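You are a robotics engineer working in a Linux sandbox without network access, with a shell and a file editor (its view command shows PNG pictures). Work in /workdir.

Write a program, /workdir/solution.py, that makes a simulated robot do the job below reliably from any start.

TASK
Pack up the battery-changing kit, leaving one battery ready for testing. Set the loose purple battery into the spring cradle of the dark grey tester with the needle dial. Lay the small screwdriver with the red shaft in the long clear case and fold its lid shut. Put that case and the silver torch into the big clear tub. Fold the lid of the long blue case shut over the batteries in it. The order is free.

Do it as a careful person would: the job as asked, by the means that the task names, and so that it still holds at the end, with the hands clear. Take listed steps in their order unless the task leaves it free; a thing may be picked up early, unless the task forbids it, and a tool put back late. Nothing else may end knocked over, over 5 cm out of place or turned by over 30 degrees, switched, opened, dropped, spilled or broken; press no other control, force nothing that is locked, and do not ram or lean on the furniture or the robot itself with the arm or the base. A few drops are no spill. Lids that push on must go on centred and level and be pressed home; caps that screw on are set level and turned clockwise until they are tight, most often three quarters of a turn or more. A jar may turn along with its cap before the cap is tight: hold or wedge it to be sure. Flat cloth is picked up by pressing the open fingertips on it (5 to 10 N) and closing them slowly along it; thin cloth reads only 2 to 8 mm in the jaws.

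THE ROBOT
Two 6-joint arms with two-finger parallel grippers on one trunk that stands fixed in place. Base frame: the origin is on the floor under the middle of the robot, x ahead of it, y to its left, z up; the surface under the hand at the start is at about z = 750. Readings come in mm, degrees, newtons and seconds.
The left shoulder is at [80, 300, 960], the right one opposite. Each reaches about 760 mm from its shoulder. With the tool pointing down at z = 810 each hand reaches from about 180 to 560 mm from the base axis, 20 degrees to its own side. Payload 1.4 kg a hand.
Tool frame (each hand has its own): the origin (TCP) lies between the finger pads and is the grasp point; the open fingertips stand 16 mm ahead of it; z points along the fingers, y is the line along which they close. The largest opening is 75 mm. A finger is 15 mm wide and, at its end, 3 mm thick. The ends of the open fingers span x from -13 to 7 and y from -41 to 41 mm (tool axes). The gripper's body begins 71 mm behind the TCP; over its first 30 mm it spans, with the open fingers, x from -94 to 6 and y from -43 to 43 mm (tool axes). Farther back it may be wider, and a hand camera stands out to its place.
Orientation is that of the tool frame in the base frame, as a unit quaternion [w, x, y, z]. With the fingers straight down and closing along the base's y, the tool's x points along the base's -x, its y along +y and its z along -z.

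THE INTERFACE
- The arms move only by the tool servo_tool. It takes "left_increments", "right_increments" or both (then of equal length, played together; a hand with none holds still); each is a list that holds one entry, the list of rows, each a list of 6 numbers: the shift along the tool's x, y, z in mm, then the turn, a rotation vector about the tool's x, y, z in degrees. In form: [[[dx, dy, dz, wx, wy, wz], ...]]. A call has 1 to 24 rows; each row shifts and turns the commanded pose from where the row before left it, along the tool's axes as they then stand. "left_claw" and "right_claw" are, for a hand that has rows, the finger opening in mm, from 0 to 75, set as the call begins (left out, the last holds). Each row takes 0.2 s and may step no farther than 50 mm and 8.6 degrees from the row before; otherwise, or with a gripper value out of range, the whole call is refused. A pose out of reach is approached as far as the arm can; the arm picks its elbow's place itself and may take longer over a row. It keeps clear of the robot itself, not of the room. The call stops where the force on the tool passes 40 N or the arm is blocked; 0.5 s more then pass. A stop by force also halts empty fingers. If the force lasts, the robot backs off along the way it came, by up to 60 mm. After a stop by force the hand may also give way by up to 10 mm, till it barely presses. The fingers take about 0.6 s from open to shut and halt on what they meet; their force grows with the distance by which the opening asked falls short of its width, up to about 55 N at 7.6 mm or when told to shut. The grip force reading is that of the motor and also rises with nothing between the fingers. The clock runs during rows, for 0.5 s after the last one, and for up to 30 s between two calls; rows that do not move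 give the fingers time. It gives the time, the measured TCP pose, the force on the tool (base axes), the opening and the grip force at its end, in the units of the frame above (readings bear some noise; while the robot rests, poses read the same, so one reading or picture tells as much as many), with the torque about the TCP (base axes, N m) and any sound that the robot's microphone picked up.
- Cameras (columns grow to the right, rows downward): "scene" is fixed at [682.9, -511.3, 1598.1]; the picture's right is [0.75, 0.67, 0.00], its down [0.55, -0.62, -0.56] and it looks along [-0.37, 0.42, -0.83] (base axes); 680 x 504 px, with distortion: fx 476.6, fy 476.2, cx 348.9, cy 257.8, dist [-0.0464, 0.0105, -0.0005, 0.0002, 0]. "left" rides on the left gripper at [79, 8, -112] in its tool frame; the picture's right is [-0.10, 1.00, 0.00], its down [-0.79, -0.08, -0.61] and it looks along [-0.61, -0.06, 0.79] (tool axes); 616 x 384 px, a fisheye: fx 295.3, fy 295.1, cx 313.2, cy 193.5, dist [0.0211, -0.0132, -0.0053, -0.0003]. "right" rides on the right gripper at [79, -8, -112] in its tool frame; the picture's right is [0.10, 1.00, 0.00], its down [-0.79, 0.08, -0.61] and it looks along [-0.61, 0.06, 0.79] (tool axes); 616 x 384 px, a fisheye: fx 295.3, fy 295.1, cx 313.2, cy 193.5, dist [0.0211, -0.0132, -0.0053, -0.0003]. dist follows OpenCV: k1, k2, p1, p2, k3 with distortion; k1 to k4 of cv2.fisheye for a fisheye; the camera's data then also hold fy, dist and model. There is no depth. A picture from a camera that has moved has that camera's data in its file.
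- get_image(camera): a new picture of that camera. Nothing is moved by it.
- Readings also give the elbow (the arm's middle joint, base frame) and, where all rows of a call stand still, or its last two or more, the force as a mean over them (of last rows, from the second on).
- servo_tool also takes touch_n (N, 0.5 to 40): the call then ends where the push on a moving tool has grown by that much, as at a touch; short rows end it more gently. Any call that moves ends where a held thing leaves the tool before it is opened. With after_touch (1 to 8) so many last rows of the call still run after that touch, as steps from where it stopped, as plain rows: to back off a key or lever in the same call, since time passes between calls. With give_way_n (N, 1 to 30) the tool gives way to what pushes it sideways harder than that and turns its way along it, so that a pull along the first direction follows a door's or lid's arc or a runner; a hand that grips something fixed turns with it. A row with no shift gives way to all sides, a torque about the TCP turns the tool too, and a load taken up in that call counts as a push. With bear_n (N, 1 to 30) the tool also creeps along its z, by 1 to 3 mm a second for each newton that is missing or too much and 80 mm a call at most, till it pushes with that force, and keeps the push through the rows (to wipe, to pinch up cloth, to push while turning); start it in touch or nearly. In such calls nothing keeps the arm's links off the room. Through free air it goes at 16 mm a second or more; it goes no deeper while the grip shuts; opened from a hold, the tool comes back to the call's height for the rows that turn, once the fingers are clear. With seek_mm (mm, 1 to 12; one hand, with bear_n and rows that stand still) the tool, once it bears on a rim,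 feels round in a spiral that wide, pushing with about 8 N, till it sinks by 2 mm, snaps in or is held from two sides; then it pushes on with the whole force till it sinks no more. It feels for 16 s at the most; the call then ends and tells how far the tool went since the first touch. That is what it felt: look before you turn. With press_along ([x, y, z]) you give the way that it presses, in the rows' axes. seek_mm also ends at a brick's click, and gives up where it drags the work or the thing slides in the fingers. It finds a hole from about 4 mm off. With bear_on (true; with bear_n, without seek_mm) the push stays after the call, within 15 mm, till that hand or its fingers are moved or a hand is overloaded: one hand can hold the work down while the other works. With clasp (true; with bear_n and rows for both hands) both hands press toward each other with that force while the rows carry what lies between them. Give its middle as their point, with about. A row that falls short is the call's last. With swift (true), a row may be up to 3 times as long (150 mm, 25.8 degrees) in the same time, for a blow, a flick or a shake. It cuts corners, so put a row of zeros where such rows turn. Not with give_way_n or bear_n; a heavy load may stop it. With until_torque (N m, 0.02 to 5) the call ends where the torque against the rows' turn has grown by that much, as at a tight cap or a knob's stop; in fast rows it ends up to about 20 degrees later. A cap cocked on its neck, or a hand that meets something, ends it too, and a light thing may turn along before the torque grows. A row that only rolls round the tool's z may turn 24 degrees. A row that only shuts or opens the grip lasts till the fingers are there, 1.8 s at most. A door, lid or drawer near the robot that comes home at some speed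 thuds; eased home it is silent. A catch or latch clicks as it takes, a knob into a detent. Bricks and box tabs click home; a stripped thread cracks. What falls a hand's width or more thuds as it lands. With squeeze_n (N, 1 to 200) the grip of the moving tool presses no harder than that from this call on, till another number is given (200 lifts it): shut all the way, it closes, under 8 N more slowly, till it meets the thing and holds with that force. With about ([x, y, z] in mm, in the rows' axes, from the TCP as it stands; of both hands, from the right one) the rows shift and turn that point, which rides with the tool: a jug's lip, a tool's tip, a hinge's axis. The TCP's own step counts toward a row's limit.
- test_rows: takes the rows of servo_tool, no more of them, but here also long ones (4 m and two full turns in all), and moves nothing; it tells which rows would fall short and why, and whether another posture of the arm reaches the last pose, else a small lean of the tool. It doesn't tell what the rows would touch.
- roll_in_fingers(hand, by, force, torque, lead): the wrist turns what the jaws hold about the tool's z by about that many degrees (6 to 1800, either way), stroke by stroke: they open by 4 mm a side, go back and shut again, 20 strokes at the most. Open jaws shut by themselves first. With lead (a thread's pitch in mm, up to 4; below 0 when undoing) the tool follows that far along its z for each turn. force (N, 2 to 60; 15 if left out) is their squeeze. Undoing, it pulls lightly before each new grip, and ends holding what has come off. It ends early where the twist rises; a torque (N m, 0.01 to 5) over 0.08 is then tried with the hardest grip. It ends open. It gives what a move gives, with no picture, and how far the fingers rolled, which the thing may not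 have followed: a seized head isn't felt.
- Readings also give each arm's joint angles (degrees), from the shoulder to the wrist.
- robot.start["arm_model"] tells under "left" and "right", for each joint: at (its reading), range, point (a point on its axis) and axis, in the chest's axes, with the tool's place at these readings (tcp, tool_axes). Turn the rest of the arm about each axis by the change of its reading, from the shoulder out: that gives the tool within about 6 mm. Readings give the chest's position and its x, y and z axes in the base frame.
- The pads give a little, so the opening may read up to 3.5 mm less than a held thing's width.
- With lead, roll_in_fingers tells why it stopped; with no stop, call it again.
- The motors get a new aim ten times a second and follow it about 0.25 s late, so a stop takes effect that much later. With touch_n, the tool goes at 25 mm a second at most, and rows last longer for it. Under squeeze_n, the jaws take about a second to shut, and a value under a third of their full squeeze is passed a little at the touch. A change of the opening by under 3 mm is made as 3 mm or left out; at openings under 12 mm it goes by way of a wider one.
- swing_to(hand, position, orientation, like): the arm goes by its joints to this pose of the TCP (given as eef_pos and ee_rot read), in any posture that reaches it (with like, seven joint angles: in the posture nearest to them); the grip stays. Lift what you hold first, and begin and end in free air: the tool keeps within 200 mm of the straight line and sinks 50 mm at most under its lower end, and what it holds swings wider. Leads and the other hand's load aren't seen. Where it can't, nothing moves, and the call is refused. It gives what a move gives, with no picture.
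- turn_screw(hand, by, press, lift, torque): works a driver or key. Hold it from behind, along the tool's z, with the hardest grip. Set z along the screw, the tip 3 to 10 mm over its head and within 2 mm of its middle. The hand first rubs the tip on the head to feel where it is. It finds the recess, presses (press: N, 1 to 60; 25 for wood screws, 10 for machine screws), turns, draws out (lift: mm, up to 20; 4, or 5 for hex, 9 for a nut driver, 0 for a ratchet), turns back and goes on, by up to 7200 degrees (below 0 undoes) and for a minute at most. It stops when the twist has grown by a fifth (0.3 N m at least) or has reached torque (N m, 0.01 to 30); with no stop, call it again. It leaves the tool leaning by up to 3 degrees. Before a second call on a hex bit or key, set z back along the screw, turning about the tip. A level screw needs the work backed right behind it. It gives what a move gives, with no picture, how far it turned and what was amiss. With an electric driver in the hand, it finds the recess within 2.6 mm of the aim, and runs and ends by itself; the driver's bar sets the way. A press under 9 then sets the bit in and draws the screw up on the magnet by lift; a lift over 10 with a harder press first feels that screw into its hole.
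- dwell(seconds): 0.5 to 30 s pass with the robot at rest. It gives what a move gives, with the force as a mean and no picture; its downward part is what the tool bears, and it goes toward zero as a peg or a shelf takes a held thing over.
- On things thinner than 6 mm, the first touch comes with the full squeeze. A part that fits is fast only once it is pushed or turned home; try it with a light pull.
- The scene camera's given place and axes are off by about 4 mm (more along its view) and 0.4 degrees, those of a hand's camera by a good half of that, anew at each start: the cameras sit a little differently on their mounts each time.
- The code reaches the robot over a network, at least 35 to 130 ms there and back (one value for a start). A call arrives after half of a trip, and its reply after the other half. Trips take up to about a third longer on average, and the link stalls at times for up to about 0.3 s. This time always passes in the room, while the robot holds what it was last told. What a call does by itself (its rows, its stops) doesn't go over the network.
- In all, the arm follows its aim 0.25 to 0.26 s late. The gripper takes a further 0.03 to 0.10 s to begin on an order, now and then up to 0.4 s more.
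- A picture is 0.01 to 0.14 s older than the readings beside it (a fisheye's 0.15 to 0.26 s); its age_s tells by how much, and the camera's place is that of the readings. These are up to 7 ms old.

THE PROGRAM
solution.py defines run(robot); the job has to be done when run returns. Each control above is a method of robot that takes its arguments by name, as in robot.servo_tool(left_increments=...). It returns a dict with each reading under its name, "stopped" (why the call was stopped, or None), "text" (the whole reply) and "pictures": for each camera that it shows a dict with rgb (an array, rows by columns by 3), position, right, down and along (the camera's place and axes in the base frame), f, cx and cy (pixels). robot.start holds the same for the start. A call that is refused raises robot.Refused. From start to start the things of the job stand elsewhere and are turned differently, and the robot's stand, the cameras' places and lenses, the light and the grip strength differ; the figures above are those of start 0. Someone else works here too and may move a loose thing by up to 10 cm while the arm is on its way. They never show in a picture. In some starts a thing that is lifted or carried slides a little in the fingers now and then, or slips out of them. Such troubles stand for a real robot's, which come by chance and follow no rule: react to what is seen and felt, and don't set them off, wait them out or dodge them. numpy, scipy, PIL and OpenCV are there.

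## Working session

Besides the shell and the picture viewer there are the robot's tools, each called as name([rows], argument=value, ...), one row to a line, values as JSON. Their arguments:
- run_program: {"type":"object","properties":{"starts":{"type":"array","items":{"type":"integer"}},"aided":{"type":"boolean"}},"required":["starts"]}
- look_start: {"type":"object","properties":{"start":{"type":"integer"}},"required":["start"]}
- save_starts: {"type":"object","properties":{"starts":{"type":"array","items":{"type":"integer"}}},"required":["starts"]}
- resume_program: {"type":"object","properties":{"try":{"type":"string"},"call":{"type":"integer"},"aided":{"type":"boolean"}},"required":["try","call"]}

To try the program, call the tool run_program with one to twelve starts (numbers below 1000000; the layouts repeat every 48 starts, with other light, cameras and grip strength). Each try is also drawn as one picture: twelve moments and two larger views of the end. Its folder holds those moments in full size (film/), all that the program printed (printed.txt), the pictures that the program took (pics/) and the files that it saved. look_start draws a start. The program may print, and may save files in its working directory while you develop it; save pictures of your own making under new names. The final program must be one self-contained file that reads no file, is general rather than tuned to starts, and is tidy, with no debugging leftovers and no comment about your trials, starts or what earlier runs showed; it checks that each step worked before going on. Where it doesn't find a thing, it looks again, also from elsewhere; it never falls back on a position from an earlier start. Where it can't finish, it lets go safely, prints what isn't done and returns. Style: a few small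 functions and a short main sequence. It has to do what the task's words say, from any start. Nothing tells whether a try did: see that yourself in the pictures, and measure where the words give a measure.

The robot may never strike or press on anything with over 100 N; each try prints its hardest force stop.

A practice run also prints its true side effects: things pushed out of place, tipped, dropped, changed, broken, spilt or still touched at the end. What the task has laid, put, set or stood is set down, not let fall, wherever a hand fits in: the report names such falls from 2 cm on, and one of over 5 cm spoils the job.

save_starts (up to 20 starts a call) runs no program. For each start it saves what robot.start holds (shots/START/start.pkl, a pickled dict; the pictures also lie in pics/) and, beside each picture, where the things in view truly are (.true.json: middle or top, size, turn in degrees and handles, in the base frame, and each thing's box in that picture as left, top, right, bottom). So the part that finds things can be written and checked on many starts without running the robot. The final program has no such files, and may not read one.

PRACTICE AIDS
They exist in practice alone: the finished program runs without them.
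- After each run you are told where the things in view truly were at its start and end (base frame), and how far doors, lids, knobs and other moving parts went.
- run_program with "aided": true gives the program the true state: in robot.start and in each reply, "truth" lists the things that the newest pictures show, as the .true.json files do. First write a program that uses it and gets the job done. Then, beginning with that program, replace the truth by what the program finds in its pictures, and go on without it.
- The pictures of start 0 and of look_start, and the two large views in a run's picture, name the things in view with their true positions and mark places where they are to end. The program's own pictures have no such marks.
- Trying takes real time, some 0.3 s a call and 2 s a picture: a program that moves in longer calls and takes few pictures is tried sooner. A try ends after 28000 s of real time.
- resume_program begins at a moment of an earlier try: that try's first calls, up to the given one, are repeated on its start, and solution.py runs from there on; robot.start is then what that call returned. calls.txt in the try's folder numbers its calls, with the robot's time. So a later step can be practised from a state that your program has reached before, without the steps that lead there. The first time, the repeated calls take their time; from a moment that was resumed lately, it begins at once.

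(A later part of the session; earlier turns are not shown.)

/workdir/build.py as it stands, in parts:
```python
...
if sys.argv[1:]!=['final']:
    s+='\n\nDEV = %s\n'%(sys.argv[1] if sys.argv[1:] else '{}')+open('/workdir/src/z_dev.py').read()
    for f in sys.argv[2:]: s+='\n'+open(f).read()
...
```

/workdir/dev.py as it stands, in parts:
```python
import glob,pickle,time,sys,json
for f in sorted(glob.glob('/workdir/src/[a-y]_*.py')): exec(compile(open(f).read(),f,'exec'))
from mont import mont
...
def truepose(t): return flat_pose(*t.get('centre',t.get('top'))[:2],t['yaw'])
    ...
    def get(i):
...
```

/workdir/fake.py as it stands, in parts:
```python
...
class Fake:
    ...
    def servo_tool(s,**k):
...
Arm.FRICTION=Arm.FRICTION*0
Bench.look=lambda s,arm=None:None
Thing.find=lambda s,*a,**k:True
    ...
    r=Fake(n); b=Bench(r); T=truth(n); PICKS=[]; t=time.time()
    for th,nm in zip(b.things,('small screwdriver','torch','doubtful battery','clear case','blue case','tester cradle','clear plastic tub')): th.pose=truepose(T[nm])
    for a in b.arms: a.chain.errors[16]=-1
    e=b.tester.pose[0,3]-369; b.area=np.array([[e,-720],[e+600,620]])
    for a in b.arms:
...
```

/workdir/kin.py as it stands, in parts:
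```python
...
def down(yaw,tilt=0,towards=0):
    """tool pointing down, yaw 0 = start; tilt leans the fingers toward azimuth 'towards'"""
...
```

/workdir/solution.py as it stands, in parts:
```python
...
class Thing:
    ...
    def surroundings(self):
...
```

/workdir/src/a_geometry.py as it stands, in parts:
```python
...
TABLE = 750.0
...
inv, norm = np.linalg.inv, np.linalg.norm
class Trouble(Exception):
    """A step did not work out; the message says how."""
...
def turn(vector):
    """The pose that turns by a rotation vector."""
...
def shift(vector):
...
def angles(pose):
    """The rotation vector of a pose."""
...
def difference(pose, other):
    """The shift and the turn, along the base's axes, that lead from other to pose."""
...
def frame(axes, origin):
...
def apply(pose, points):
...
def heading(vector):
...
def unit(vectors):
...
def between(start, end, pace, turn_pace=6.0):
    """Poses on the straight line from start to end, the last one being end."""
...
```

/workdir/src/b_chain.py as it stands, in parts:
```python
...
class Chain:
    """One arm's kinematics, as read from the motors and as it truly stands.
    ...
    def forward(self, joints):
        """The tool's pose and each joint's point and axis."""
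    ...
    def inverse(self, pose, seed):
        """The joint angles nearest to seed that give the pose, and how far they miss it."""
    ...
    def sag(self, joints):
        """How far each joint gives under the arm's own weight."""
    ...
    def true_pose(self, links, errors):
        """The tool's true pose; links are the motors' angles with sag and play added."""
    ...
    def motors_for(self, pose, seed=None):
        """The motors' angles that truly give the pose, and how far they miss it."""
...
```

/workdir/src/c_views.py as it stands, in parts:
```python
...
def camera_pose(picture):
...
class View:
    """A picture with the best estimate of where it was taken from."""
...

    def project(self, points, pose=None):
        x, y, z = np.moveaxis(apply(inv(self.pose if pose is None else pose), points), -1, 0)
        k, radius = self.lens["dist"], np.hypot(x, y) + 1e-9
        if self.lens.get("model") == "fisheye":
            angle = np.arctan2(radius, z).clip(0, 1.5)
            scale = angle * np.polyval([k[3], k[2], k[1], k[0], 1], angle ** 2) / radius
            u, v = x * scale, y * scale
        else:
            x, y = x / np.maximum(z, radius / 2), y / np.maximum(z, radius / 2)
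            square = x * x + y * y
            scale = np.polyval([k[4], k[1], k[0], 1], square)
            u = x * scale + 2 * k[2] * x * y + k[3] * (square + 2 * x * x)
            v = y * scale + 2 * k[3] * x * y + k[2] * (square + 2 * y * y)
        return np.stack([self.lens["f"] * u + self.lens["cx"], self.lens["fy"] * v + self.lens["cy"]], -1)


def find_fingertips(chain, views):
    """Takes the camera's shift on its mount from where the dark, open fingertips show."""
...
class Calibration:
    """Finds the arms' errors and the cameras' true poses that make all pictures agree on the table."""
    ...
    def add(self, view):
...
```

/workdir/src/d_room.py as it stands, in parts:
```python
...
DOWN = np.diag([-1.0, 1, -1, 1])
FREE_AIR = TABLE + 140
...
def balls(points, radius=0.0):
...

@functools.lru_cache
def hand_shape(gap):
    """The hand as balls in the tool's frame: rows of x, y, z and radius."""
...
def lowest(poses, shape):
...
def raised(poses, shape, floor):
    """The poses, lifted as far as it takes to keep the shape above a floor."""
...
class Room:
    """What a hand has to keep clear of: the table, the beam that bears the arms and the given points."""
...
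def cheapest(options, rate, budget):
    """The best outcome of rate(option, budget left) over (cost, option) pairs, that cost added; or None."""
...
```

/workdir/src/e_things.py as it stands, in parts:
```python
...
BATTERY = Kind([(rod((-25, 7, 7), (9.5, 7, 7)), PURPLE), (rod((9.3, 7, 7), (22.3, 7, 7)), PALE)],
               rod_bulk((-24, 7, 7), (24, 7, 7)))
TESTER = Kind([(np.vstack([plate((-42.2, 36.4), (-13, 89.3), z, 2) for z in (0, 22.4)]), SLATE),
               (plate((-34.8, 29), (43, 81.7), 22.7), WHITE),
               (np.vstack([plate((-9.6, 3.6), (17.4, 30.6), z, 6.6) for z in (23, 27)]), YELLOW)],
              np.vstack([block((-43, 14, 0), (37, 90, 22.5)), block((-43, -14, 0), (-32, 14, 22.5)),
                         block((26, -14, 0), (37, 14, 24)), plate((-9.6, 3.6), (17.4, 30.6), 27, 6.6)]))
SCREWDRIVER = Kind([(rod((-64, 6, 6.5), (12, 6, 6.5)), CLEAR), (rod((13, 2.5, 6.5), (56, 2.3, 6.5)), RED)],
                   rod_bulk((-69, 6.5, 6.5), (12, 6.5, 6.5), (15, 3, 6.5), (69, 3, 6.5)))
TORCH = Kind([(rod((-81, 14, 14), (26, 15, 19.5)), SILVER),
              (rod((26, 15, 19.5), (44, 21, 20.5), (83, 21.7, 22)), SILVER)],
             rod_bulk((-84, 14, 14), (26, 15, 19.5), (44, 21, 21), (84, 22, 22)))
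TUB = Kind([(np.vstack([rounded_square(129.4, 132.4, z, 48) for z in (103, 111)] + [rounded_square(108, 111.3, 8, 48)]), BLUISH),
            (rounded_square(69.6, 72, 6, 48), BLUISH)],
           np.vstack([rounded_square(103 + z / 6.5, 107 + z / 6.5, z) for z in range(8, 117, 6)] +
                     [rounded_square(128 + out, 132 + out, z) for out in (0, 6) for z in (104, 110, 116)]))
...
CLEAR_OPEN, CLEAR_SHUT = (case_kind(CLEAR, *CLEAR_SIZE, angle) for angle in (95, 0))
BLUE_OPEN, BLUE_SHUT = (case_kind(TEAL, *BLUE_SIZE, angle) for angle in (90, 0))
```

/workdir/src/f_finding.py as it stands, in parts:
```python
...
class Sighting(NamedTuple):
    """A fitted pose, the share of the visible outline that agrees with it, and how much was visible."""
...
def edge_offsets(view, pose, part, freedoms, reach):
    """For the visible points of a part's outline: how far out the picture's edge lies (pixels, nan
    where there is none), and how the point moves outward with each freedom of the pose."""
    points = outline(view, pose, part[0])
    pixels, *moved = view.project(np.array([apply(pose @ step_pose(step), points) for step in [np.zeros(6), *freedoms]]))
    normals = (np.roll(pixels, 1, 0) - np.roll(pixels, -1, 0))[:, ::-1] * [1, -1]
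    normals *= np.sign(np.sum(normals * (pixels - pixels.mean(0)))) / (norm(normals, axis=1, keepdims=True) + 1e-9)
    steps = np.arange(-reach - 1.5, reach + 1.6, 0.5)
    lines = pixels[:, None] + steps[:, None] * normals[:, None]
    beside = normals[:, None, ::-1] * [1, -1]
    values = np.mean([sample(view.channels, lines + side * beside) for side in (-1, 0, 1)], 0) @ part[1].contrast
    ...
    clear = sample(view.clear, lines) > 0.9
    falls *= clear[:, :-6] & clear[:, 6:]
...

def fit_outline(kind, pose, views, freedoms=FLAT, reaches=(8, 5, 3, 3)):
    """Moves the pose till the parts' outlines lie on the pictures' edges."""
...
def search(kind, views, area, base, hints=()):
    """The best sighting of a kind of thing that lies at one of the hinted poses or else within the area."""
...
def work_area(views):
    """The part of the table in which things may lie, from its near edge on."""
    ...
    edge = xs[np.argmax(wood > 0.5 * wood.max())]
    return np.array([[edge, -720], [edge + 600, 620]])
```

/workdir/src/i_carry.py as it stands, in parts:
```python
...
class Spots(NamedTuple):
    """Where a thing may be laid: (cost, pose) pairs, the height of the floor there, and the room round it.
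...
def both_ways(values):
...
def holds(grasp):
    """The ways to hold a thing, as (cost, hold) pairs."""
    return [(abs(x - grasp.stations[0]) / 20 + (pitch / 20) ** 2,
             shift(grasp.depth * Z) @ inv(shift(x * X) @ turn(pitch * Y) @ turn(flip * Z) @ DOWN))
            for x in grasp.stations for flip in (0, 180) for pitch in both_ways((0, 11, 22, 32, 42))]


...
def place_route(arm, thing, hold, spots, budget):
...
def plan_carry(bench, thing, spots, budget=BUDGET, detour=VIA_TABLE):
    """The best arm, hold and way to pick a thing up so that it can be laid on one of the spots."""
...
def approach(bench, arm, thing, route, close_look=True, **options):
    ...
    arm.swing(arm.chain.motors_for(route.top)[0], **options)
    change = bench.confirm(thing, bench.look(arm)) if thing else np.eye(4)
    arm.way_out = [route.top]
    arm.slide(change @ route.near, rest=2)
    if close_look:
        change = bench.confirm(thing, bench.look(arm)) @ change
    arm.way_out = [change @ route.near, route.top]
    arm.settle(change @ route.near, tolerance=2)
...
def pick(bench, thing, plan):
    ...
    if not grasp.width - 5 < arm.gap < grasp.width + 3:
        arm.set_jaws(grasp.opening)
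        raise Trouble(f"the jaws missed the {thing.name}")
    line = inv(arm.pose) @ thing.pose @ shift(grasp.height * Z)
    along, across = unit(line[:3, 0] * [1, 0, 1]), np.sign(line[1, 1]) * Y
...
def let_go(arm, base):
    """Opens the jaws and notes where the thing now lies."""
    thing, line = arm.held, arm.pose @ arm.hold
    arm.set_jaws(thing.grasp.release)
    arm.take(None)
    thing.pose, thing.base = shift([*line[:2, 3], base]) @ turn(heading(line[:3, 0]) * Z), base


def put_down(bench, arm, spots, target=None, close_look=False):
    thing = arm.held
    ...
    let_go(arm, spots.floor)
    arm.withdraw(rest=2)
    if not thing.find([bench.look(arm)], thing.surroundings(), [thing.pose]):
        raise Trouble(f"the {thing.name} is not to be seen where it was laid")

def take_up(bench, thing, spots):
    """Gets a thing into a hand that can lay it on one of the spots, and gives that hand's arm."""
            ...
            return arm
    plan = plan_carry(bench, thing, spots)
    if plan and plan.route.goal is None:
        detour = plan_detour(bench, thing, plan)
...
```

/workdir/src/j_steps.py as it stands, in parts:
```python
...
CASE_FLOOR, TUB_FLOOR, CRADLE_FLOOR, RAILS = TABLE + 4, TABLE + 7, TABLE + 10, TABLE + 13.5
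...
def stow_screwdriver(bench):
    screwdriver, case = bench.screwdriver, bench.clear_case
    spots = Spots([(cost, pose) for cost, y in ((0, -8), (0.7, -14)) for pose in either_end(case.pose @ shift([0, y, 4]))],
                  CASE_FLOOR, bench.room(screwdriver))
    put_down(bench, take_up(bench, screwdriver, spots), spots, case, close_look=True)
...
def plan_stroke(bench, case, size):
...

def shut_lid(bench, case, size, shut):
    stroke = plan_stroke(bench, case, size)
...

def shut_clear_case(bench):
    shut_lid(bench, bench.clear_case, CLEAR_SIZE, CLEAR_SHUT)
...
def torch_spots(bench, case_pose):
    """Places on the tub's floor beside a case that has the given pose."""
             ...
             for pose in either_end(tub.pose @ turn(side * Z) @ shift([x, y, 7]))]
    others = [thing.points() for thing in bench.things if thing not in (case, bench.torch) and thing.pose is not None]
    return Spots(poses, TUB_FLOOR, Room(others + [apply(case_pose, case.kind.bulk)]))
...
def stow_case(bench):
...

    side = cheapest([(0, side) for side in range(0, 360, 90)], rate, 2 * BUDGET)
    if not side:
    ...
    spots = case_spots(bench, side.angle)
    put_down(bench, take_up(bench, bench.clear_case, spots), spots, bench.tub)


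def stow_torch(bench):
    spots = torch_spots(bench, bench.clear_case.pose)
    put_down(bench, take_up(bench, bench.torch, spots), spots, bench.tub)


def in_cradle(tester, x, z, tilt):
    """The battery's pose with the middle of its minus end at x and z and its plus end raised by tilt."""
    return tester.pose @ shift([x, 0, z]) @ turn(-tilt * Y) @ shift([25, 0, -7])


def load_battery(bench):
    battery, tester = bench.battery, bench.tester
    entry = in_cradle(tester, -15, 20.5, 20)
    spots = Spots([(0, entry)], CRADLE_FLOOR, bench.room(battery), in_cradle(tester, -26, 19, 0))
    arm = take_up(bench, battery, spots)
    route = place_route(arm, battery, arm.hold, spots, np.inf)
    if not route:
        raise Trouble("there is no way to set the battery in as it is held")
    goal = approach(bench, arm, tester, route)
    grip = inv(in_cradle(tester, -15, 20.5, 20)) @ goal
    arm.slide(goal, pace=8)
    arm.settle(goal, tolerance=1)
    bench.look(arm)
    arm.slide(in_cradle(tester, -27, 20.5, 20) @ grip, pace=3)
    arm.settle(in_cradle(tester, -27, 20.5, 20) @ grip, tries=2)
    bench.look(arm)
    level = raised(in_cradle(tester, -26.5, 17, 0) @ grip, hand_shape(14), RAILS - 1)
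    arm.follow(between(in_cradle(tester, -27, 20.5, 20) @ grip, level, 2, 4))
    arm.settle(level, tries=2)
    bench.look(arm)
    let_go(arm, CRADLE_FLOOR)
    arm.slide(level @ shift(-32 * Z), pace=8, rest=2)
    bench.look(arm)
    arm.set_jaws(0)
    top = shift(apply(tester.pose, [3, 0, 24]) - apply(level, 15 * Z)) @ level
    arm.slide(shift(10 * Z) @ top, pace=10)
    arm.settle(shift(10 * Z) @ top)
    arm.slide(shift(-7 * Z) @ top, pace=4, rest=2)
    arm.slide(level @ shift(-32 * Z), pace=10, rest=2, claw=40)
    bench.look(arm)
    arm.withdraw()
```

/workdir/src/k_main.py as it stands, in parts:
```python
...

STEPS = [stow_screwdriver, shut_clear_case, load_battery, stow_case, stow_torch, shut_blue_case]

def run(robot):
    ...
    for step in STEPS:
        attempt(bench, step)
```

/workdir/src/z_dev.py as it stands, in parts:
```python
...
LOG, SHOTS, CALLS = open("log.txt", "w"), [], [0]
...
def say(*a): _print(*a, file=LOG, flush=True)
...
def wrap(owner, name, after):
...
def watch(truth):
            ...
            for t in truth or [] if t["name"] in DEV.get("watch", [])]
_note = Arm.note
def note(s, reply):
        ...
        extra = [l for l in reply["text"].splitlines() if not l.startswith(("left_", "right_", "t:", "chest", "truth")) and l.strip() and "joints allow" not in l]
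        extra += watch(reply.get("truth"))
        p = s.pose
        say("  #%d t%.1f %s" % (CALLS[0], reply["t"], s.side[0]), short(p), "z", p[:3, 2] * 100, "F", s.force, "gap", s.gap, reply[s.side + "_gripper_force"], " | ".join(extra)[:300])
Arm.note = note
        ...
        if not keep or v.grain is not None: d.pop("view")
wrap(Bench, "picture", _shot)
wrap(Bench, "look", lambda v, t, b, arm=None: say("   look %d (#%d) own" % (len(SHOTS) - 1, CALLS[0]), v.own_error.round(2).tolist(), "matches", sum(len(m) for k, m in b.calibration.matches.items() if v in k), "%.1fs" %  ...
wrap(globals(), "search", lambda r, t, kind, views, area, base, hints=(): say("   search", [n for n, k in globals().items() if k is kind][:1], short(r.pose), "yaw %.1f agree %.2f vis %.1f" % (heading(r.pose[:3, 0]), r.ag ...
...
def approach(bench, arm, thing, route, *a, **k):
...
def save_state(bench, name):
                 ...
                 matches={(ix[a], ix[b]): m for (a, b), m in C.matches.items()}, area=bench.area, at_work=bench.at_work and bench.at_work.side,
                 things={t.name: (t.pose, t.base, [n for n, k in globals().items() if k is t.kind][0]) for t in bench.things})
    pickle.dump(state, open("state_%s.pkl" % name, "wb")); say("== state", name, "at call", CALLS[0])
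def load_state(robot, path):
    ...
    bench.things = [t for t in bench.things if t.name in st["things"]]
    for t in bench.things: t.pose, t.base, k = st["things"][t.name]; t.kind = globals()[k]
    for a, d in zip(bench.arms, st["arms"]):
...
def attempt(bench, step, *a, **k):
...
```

View /workdir/v/a.png

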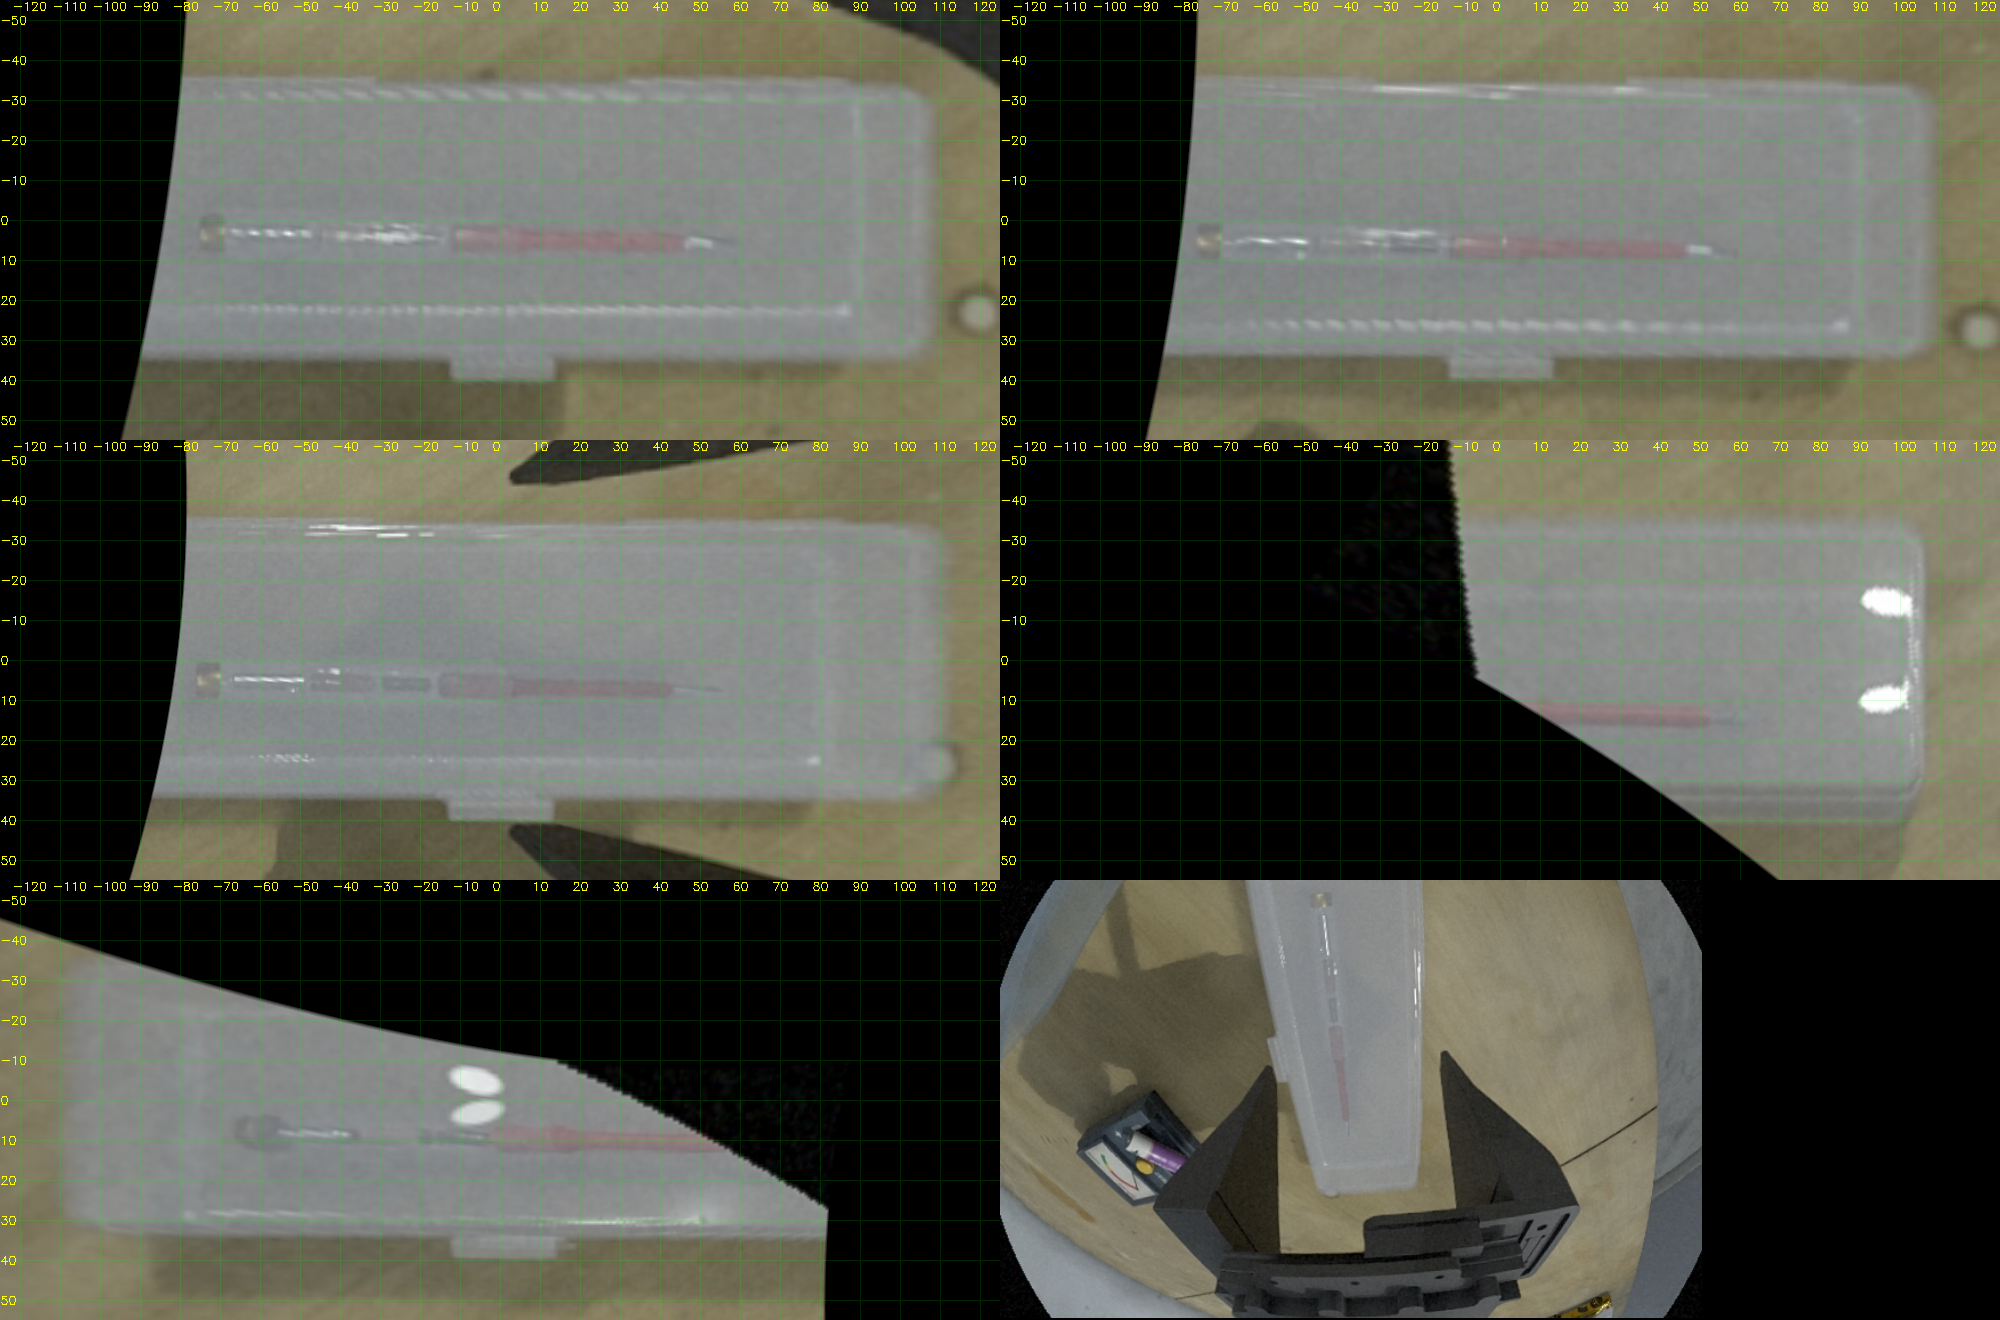

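```bash
cd /workdir
cp -r src src_v1
python3 - <<'E'
import re
def sub(f,a,b,n=1):
    s=open('/workdir/src/'+f).read(); assert s.count(a)>=1,(f,a); open('/workdir/src/'+f,'w').write(s.replace(a,b) if n==0 else s.replace(a,b,n))
# views: hiding
sub('c_views.py','''    def project(self, points, pose=None):''','''    def hide(self, shape):
        """Leaves out of account what lies behind some balls: rows of x, y, z and radius."""
        radii = 3 + self.lens["f"] * shape[:, 3] / norm(shape[:, :3] - self.pose[:3, 3], axis=1)
        for (col, row), radius in zip(self.project(shape[:, :3]), radii):
            cv2.circle(self.clear, (int(col), int(row)), int(radius), 0, -1)

    def project(self, points, pose=None):''')
sub('d_room.py','''@functools.lru_cache''','''def moved(pose, shape):
    return np.c_[apply(pose, shape[:, :3]), shape[:, 3]]


@functools.lru_cache''')
sub('c_views.py','''    pixels, *moved''','''    pixels, *moved''') if 0 else None
E
cat > src/g_arm.py <<'E'
# ---------------------------------------------------------------- moving an arm

class Arm:
    """Moves one hand to true poses, making up for the friction in its soft joints."""
    FRICTION = np.array([0.15, 0.62, 0.3, 0.2, 0.3, 0.3])       # degrees that a joint trails its aim

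    def __init__(self, robot, side):
        self.robot, self.side, self.chain = robot, side, Chain(robot.start, side)
        self.note(robot.start)
        self.aim = self.motors
        self.way_out = [shift(40 * Z) @ self.pose]
        self.take(None)

    def take(self, thing, hold=None):
        self.held, self.hold, self.load = thing, hold, thing.as_load(hold) if thing else np.zeros((0, 4))

    def inward(self, pose):
        """The level direction from a pose to the arm's foot."""
        return unit((self.chain.points[0] - pose[:3, 3]) * [1, 1, 0])

    def note(self, reply):
        w, *xyz = reply[f"{self.side}_ee_rot"]
        pose = frame(Rotation.from_quat([*xyz, w]).as_matrix().T, reply[f"{self.side}_eef_pos"])
        self.motors = self.chain.inverse(pose, np.array(reply[f"{self.side}_joint angles"])[self.chain.used])[0]
        self.gap, self.reply = reply[f"{self.side}_finger_gap"], reply

    @property
    def links(self):
        return self.motors + self.chain.sag(self.motors) - self.chain.PLAY * np.tanh((self.aim - self.motors) / 0.1)

    @property
    def pose(self):
        return self.chain.true_pose(self.links, self.chain.errors)

    def body(self):
        """The arm, its hand and its load as balls in the base frame."""
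        joints = self.chain.forward(self.motors)[1]
        links = np.linspace(joints[:-1], joints[1:], 10).reshape(-1, 3)
        return np.vstack([balls(links, 55), placed(self.pose, np.vstack([hand_shape(int(self.gap)), self.load]))])

    def rows(self, start, end):
        step = inv(self.chain.forward(start)[0]) @ self.chain.forward(end)[0]
        if norm(step[:3, 3]) < 49 and norm(angles(step)) < 8.5:
            return [np.r_[step[:3, 3], angles(step)].tolist()]
        return self.rows(start, (start + end) / 2) + self.rows((start + end) / 2, end)

    def send(self, aims, claw=None, **options):
        rows = [row for start, end in zip([self.aim, *aims], aims) for row in self.rows(start, end)]
        if claw is not None:
            options[f"{self.side}_claw"] = float(claw)
        for first in range(0, len(rows), 24):
            self.note(self.robot.servo_tool(**{f"{self.side}_increments": [rows[first:first + 24]]}, **options))
            if self.reply["stopped"]:
                break
        self.aim = self.motors if self.reply["stopped"] else aims[-1]
        self.check_load()
        if self.reply["stopped"]:
            raise Trouble(f"the {self.side} arm stopped: {self.reply['stopped']}")

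    def check_load(self):
        if self.held and self.gap < self.held.grasp.width / 2:
            thing = self.held
            thing.lay(self.pose @ self.hold, TABLE)
            thing.known = False
            self.take(None)
            raise Trouble(f"the {thing.name} slipped out of the fingers")

    def drive(self, targets, rest=0, **options):
        """Takes the motors through the targets, aiming ahead of them by their friction."""
        lag, aims = np.clip(self.aim - self.motors, -self.FRICTION - 0.6, self.FRICTION + 0.6), []
        for start, end in zip([self.motors, *targets], targets):
            lag = np.clip(lag + 4 * (end - start), np.minimum(lag, -self.FRICTION), np.maximum(lag, self.FRICTION))
            aims.append(end + lag)
        self.send(aims + aims[-1:] * rest, **options)

    def follow(self, poses, **options):
        targets = [self.motors]
        for pose in poses:
            targets.append(self.chain.motors_for(pose, targets[-1])[0])
        self.drive(targets[1:], **options)

    def slide(self, goal, pace=20, **options):
        """Goes straight to a pose; pace is the length of a row."""
        self.follow(between(self.pose, goal, pace), **options)

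    def settle(self, goal, tolerance=1.5, tries=4):
        """Corrects what is left of the way to a pose."""
        for _ in range(tries):
            miss = difference(goal, self.pose)
            if norm(miss[:3]) < tolerance and norm(miss[3:]) < 1.5:
                break
            self.follow([goal])

    def relax(self):
        """Stops pushing on whatever the hand touches."""
        self.send([self.motors] * 2)

    def swing(self, end, **options):
        """Goes through free air to the motors' angles, lifting the shoulder on the way if the hand would dip."""
        self.withdraw()
        shape = np.vstack([hand_shape(75), self.load])

        def path(shares, lift):
            return self.motors + np.outer(shares, end - self.motors) - np.outer(np.sin(np.pi * shares), [0, lift, 0, 0, 0, 0])

        for lift in range(0, 30, 3):
            poses = [self.chain.true_pose(q + self.chain.sag(q), self.chain.errors) for q in path(np.linspace(0, 1, 11), lift)]
            heights = [lowest(pose, shape) for pose in poses]
            if min(heights) > min(FREE_AIR, heights[0], heights[-1]) - 5:
                break
        steps = np.array([difference(*pair) for pair in zip(poses, poses[1:])])
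        count = int(10 * max(norm(steps[:, :3], axis=1).max() / 42, norm(steps[:, 3:], axis=1).max() / 8)) + 1
        paces = np.cumsum([0.4] + [1] * count + [0.4])
        self.drive(path(paces / paces[-1], lift), rest=2, **options)
        if abs(end - self.motors).max() > 6:
            raise Trouble(f"the {self.side} arm fell short of a pose")

    def withdraw(self, **options):
        """Goes back up to free air the way it came down."""
        if self.way_out:
            stations = [self.pose] + self.way_out
            self.way_out = stations[-1:]
            self.follow([pose for leg, pace in zip(zip(stations, stations[1:]), (12, 25, 25)) for pose in between(*leg, pace)], **options)
            self.way_out = []

    def set_jaws(self, opening, **options):
        self.send([self.aim], claw=opening, **options)
E
sed -i 's/^def moved(pose, shape):/def placed(pose, shape):/' src/d_room.py
cat > src/h_bench.py <<'E'
# ---------------------------------------------------------------- the bench: both arms and the things

class Grasp(NamedTuple):
    """How a thing is taken across its length."""
    stations: tuple     # where along it
    height: float       # of the gripped line above its underside
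    depth: float        # how far ahead of the TCP that line lies
    width: float
    opening: float      # of the jaws as they come down round it
    release: float      # of the jaws as they let it go
    rolls: tuple        # how far the hand may lean sideways as it picks
    keep_off: float = 0  # how far the fingers stay from its middle


class Thing:
    """A thing of the job; sure is the agreement from which a sighting of it counts."""

    def __init__(self, name, kind, sure, grasp=None):
        self.name, self.kind, self.sure, self.grasp = name, kind, sure, grasp
        self.pose, self.known, self.contents = None, False, []

    def move_to(self, pose):
        for thing in self.contents:
            thing.move_to(pose @ inv(self.pose) @ thing.pose)
        self.pose = pose

    def lay(self, line, base):
        """Notes that it lies on a floor of the given height, under the line along which it was held."""
        self.move_to(shift([*line[:2, 3], base]) @ turn(heading(line[:3, 0]) * Z))

    def find(self, views, area=None, margin=0.0):
        """Looks for it within the area, or else round its last place, and tells whether it was seen."""
        base, hints = (TABLE, []) if self.pose is None else (self.pose[2, 3], [self.pose])
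        reach = 115 + np.ptp(self.kind.bulk[:, 0]) / 2
        sighting = search(self.kind, views, area or (self.pose[:2, 3] - reach, self.pose[:2, 3] + reach), base, hints)
        if sighting.agreement < self.sure + margin:
            return False
        self.move_to(sighting.pose)
        self.known = True
        return True

    def points(self):
        return apply(self.pose, self.kind.bulk)

    def as_load(self, hold):
        """Its shape in the frame of the tool that holds it."""
        corners = np.vstack([part[0] for part in self.kind.parts])
        return balls(apply(hold @ shift(-self.grasp.height * Z), np.vstack([corners[::3], self.kind.bulk[::13]])))


class Bench:
    LOOKOUTS = np.array([           # joint angles from which either hand overlooks its half of the table
        (8, 5, 105, 84, 90, 0), (48, 22, 84, 80, 80, 25), (25, 36, 64, 72, 100, -15),
        (3, 24, 86, 52, 90, -65), (-20, 16, 94, 78, 84, 5)])
    PARKED = np.array([-68, 21, 90, 68, 90, 0])

    def __init__(self, robot):
        self.robot, self.arms = robot, [Arm(robot, side) for side in ("left", "right")]
        self.screwdriver = Thing("screwdriver", SCREWDRIVER, 0.5, Grasp((-15, -40), 6.5, 11, 13, 28, 23, (0, 10, 20)))
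        self.torch = Thing("torch", TORCH, 0.4, Grasp((-20, -45, 5), 17, 3, 30, 46, 38, (0, 12, 24)))
        self.battery = Thing("battery", BATTERY, 0.55, Grasp((-1,), 7, 12.5, 14, 25, 19, (0, 10, 20, 30)))
        self.clear_case = Thing("clear case", CLEAR_OPEN, 0.5, Grasp((26, -26, 38, -38), 14, 8, 68, 75, 75, (0,), 18))
        self.blue_case = Thing("blue case", BLUE_OPEN, 0.5)
        self.tester = Thing("tester", TESTER, 0.55)
        self.tub = Thing("tub", TUB, 0.45)
        self.things = [value for value in vars(self).values() if isinstance(value, Thing)]
        self.calibration = self.area = self.at_work = None

    def survey(self):
        """Shows the table to both hands' cameras, calibrates the arms on these pictures and finds the things."""
        views = []
        for arm in self.arms[::-1]:
            own = [View(self.robot.start["pictures"][arm.side], arm.chain, arm.links)]
            for lookout in self.LOOKOUTS:
                arm.swing(lookout)
                own.append(self.picture(arm))
            arm.swing(self.PARKED)
            find_fingertips(arm.chain, own)
            views += own
        views.append(self.picture())
        self.calibration = Calibration([arm.chain for arm in self.arms], views)
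        self.area = work_area(views)
        for thing in self.things:
            thing.find(views, self.area)

    def use(self, arm):
        """Gets the other arm out of the way."""
        if self.at_work not in (arm, None):
            self.at_work.swing(self.PARKED)
        self.at_work = arm

    def picture(self, arm=None):
        camera = arm.side if arm else "scene"
        picture = self.robot.get_image(camera=camera)["pictures"][camera]
        if not arm:
            return View(picture)
        arm.motors = arm.chain.inverse(camera_pose(picture) @ inv(arm.chain.mount), arm.motors)[0]
        return View(picture, arm.chain, arm.links, arm.gap)

    def look(self, arm):
        """A view from a hand's camera, which also serves to keep the calibration up to date."""
        view = self.picture(arm)
        self.calibration.add(view)
        if arm.held:
            view.hide(placed(arm.pose @ arm.hold @ shift(-arm.held.grasp.height * Z), balls(arm.held.kind.bulk, 4)))
        return view

    def overlook(self):
        """A view from the scene camera."""
        view = self.picture()
        view.pose = self.calibration.survey[-1].pose
        for arm in self.arms:
            view.hide(arm.body())
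        return view

    def locate(self, *things):
        """Looks again, from more and more places, for those of the things whose place is not known."""
        for thing in things:
            if not thing.known and not self.seek(thing):
                raise Trouble(f"the {thing.name} is nowhere to be seen")

    def seek(self, thing):
        last_place = np.array([400, 1, TABLE]) if thing.pose is None else thing.pose[:3, 3]
        views = []
        for arm in [arm for arm in self.arms if arm.held] or sorted(self.arms, key=lambda arm: norm(arm.chain.points[0] - last_place)):
            self.use(arm)
            for lookout in sorted(self.LOOKOUTS, key=lambda q: norm(arm.chain.forward(q)[0][:3, 3] - last_place)):
                arm.swing(lookout, claw=None if arm.held else 75)
                views += [self.look(arm)]
                if len(views) > 1 and thing.find(views + [self.overlook()], self.area, margin=0.15):
                    return True
        return thing.find(views + [self.overlook()], self.area)

    def confirm(self, thing, views):
        """Checks that a thing is still about where it was, and gives the small correction of its pose."""
        before = thing.pose
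        thing.known = thing.find(views)
        if not thing.known:
            raise Trouble(f"the {thing.name} is not to be seen where it was")
        if norm(thing.points() - apply(before, thing.kind.bulk), axis=1).max() > 15:
            raise Trouble(f"the {thing.name} has been moved")
        return thing.pose @ inv(before)

    def mind_tub(self, views):
        """Makes sure that the tub, the one tall thing, has not been moved into the way."""
        before = self.tub.pose
        if self.tub.known and self.tub.find(views, margin=0.1):
            if norm(difference(self.tub.pose, before)[:3]) > 15:
                raise Trouble("the tub has been moved")
            self.tub.move_to(before)

    def room(self, *without):
        return Room([thing.points() for thing in self.things if thing.known and thing not in without])
E
python3 - <<'E'
def sub(f,a,b,n=1):
    s=open('/workdir/src/'+f).read(); assert s.count(a)>=1,(f,a); open('/workdir/src/'+f,'w').write(s.replace(a,b) if n==0 else s.replace(a,b,n))
sub('f_finding.py','return np.array([[edge, -720], [edge + 600, 620]])','return (edge, -720), (edge + 600, 620)')
sub('i_carry.py','''    return [(abs(x - grasp.stations[0]) / 20 + (pitch / 20) ** 2,
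             shift(grasp.depth * Z) @ inv(shift(x * X) @ turn(pitch * Y) @ turn(flip * Z) @ DOWN))
            for x in grasp.stations for flip in (0, 180) for pitch in both_ways((0, 11, 22, 32, 42))]
''','''    for x, flip, pitch in itertools.product(grasp.stations, (0, 180), both_ways((0, 11, 22, 32, 42))):
        hold = shift(grasp.depth * Z) @ inv(shift(x * X) @ turn(pitch * Y) @ turn(flip * Z) @ DOWN)
        covered = apply(inv(hold), [[5, 0, 16], [6, 0, 0], [-5, 0, 16], [-20, 0, 1]])[:, 0]
        if not grasp.keep_off or min(covered * np.sign(x)) > grasp.keep_off:
            yield abs(abs(x) - abs(grasp.stations[0])) / 20 + (pitch / 20) ** 2, hold
''')
sub('i_carry.py','''    change = bench.confirm(thing, bench.look(arm)) if thing else np.eye(4)
    arm.way_out = [route.top]
    arm.slide(change @ route.near, rest=2)
    if close_look:
        change = bench.confirm(thing, bench.look(arm)) @ change
''','''    views = [bench.look(arm), bench.overlook()]
    if thing is not bench.tub:
        bench.mind_tub(views)
    change = bench.confirm(thing, views if thing is bench.tub else views[:1]) if thing else np.eye(4)
    arm.way_out = [route.top]
    arm.slide(change @ route.near, rest=2)
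    if close_look:
        change = bench.confirm(thing, [bench.look(arm), views[0]]) @ change
''')
sub('i_carry.py','''        arm.set_jaws(grasp.opening)
        raise''','''        arm.set_jaws(grasp.opening)
        thing.known = False
        raise''')
sub('i_carry.py','''    arm.set_jaws(thing.grasp.release)
    arm.take(None)
    thing.pose, thing.base = shift([*line[:2, 3], base]) @ turn(heading(line[:3, 0]) * Z), base
''','''    arm.take(None)
    thing.lay(line, base)
    arm.relax()
    arm.set_jaws(thing.grasp.release)
''')
sub('i_carry.py','''    if not thing.find([bench.look(arm)], thing.surroundings(), [thing.pose]):
        raise''','''    thing.known = thing.find([bench.look(arm)])
    if not thing.known:
        raise''')
sub('i_carry.py','''    plan = plan_carry(bench, thing, spots)
''','''    bench.locate(thing)
    plan = plan_carry(bench, thing, spots)
''')
sub('j_steps.py','''    screwdriver, case = bench.screwdriver, bench.clear_case
''','''    screwdriver, case = bench.screwdriver, bench.clear_case
    bench.locate(case, screwdriver)
''')
s=open('/workdir/src/j_steps.py').read()
a=s.index('def shut_lid'); b=s.index('def shut_clear_case')
s=s[:a]+'''def press(arm, pose, depths, done=lambda: False):
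    """Aims deeper and deeper under a pose, and gives how far above it the hand has stayed."""
    for depth in depths:
        arm.follow([shift(-depth * Z) @ pose], rest=1)
        if done():
            break
    return arm.pose[2, 3] - pose[2, 3]


def shut_lid(bench, case, size, shut):
    bench.locate(case)
    stroke = plan_stroke(bench, case, size)
    if not stroke:
        raise Trouble(f"neither hand can get behind the lid of the {case.name}")
    arm = stroke.arm
    arc = approach(bench, arm, case, stroke.route, close_look=False, claw=0) @ inv(stroke.arc[0]) @ stroke.arc
    arm.slide(arc[0], pace=12)
    arm.way_out = [raised(arc[-1], hand_shape(0), FREE_AIR)]
    arm.follow(arc[1:])
    left_over = press(arm, arc[-1], (5, 10, 15, 21), lambda: "click" in arm.reply["text"])
    latched = "click" in arm.reply["text"] or left_over < -3
    arm.way_out = [shift(30 * Z) @ arc[-1], stroke.route.top]
    arm.withdraw(rest=2, claw=None)
    views = [bench.look(arm), bench.overlook()]
    case.kind = max(case.kind, shut, key=lambda kind: fit_outline(kind, case.pose, views).agreement)
    case.known = case.find(views[:1])
    if case.kind is not shut or not latched:
        raise Trouble(f"the lid of the {case.name} is not shut")


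'''+s[b:]
s=s.replace('arm.withdraw(rest=2, claw=None)','arm.withdraw(rest=2)')
s=s.replace('''    others = [thing.points() for thing in bench.things if thing not in (case, bench.torch) and thing.pose is not None]''','''    others = [thing.points() for thing in bench.things if thing not in (case, bench.torch) and thing.known]''')
s=s.replace('''    side = cheapest([(0, side)''','''    bench.locate(bench.tub, bench.clear_case, bench.torch)
    side = cheapest([(0, side)''')
s=s.replace('''    put_down(bench, take_up(bench, bench.clear_case, spots), spots, bench.tub)
''','''    put_down(bench, take_up(bench, bench.clear_case, spots), spots, bench.tub)
    bench.tub.contents.append(bench.clear_case)
''')
s=s.replace('''    spots = torch_spots(bench, bench.clear_case.pose)
''','''    bench.locate(bench.tub, bench.torch)
    spots = torch_spots(bench, bench.clear_case.pose)
''')
a=s.index('def in_cradle')
s=s[:a]+'''def in_cradle(tester, x, z, tilt):
    """The battery's pose with the middle of its plus end at x and z and its minus end raised by tilt."""
    return tester.pose @ shift([x, 0, z]) @ turn(tilt * Y) @ shift([-25, 0, -7])


def insert_battery(bench):
    """Sets the battery's plus end against the cradle's plate and levels it, which pushes the spring back."""
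    battery, tester = bench.battery, bench.tester
    spots = Spots([(0, in_cradle(tester, 19, 21, 18))], CRADLE_FLOOR, bench.room(battery), in_cradle(tester, 26, 19, 0))
    arm = take_up(bench, battery, spots)
    route = place_route(arm, battery, arm.hold, spots, np.inf)
    if not route:
        raise Trouble("there is no way to set the battery in as it is held")
    goal = approach(bench, arm, tester, route)
    grip = inv(in_cradle(tester, 19, 21, 18)) @ goal
    arm.slide(shift(6 * Z) @ goal, pace=8)
    arm.settle(shift(6 * Z) @ goal)
    arm.slide(goal, pace=3)
    arm.settle(goal, tolerance=2, tries=2)
    arm.slide(in_cradle(tester, 27, 21, 18) @ grip, pace=3)
    arm.follow(raised([in_cradle(tester, 27.5, 21 - 4 * share, 18 - 19 * share) @ grip for share in np.linspace(0, 1, 8)],
                      hand_shape(14), RAILS - 2), rest=1)
    let_go(arm, CRADLE_FLOOR)
    arm.way_out[0] = arm.pose @ shift(-32 * Z)
    arm.slide(arm.way_out[0], pace=8, rest=2)
    return arm


def load_battery(bench):
    battery, tester = bench.battery, bench.tester
    bench.locate(tester, battery)
    arm = insert_battery(bench)
    tester.find([bench.look(arm)])
    arm.set_jaws(0)
    on_top = shift(apply(tester.pose, [-6, 0, 24]) - apply(arm.pose, 15.5 * Z)) @ arm.pose
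    arm.slide(shift(12 * Z) @ on_top, pace=10)
    arm.settle(shift(12 * Z) @ on_top)
    left_over = press(arm, on_top, (-6, 0, 6))
    arm.slide(shift(25 * Z) @ on_top, pace=6)
    arm.withdraw(rest=2, claw=75)
    view = bench.look(arm)
    tester.find([view])
    battery.move_to(in_cradle(tester, 26, 17, 0))
    battery.known = battery.find([view])
    offset = difference(battery.pose, in_cradle(tester, 26, 17, 0))
    say("   seat", left_over, offset)
    if not battery.known or left_over > 2.5 or norm(offset[:3]) > 5 or norm(offset[3:]) > 6:
        raise Trouble("the battery does not sit in the cradle")
'''
open('/workdir/src/j_steps.py','w').write(s)
sub('k_main.py','STEPS = [stow_screwdriver, shut_clear_case, load_battery, stow_case, stow_torch, shut_blue_case]','STEPS = [shut_blue_case, stow_screwdriver, shut_clear_case, load_battery, stow_case, stow_torch]')
sub('k_main.py','''        attempt(bench, step)
''','''        attempt(bench, step)
    bench.use(None)
''')
# dev hooks
sub('z_dev.py','"F", s.force,','"F", np.array(reply[s.side + "_contact_force"]),')
sub('z_dev.py','things={t.name: (t.pose, t.base, [n','things={t.name: (t.pose, t.known, [n')
sub('z_dev.py','t.pose, t.base, k = st["things"][t.name]; t.kind = globals()[k]','t.pose, t.known, k = st["things"][t.name]; t.kind = globals()[k]; t.known = bool(t.known)')
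sub('z_dev.py','''        extra += watch(reply.get("truth"))''','''        extra += watch(reply.get("truth")) + in_hand(s, reply.get("truth"))''')
sub('z_dev.py','''_note = Arm.note''','''TRUE = {"screwdriver": ("small screwdriver", 7), "torch": ("torch", 22), "battery": ("doubtful battery", 7), "clear case": ("clear case", 9.5)}
def in_hand(s, truth):
    if not s.held: return []
    name, z = TRUE[s.held.name]
    t = [t for t in truth or [] if t["name"] == name and "centre" in t]
    if not t: return []
    mine = s.pose @ s.hold @ shift((z - s.held.grasp.height) * Z); t = t[0]
    return ["inhand %s yaw %.0f span %.0f/%.0f" % (apply(inv(mine), t["centre"]), (t["yaw"] - heading(mine[:3, 0]) + 90) % 180 - 90, np.ptp(t["foot_top_z"]), np.ptp(apply(mine, s.held.kind.bulk)[:, 2]))]
_note = Arm.note''')
sub('z_dev.py','''wrap(Bench, "picture", _shot)''','''wrap(Bench, "picture", _shot)
wrap(Bench, "overlook", lambda v, t, b: say("   scene %d" % (len(SHOTS) - 1)))''')
s=open('/workdir/fake.py').read()
s=s.replace("Bench.look=lambda s,arm=None:None","Bench.look=Bench.overlook=lambda s,arm=None:None\nsay=lambda *a:0\nfit_outline=lambda kind,*a:Sighting(None,kind in (0,) or any(kind is k for k in (CLEAR_SHUT,BLUE_SHUT)),1)\n_press=press\npress=lambda *a:min(_press(*a),-4)")
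s=s.replace("th.pose=truepose(T[nm])","th.pose=truepose(T[nm]); th.known=True").replace("b.area=np.array([[e,-720],[e+600,620]])","b.area=(e,-720),(e+600,620)").replace("kind in (0,) or ","")
open('/workdir/fake.py','w').write(s)
E
cat par.sh; python3 fake.py - 1 0
```

```text
export OMP_NUM_THREADS=1 OPENBLAS_NUM_THREADS=1
timeout 550 python3 $1 0 > o1.txt 2>&1 & timeout 550 python3 $1 1 > o2.txt 2>&1; wait; sort -n -s o1.txt o2.txt
1 ok ['screw:l', 'batte:l', 'clear:l', 'torch:r'] sim 38+158 calls 93 cpu 1.9
0 ok ['screw:l', 'batte:l', 'batte:l', 'clear:l', 'clear:r', 'torch:r'] sim 36+192 calls 117 cpu 3.3
```

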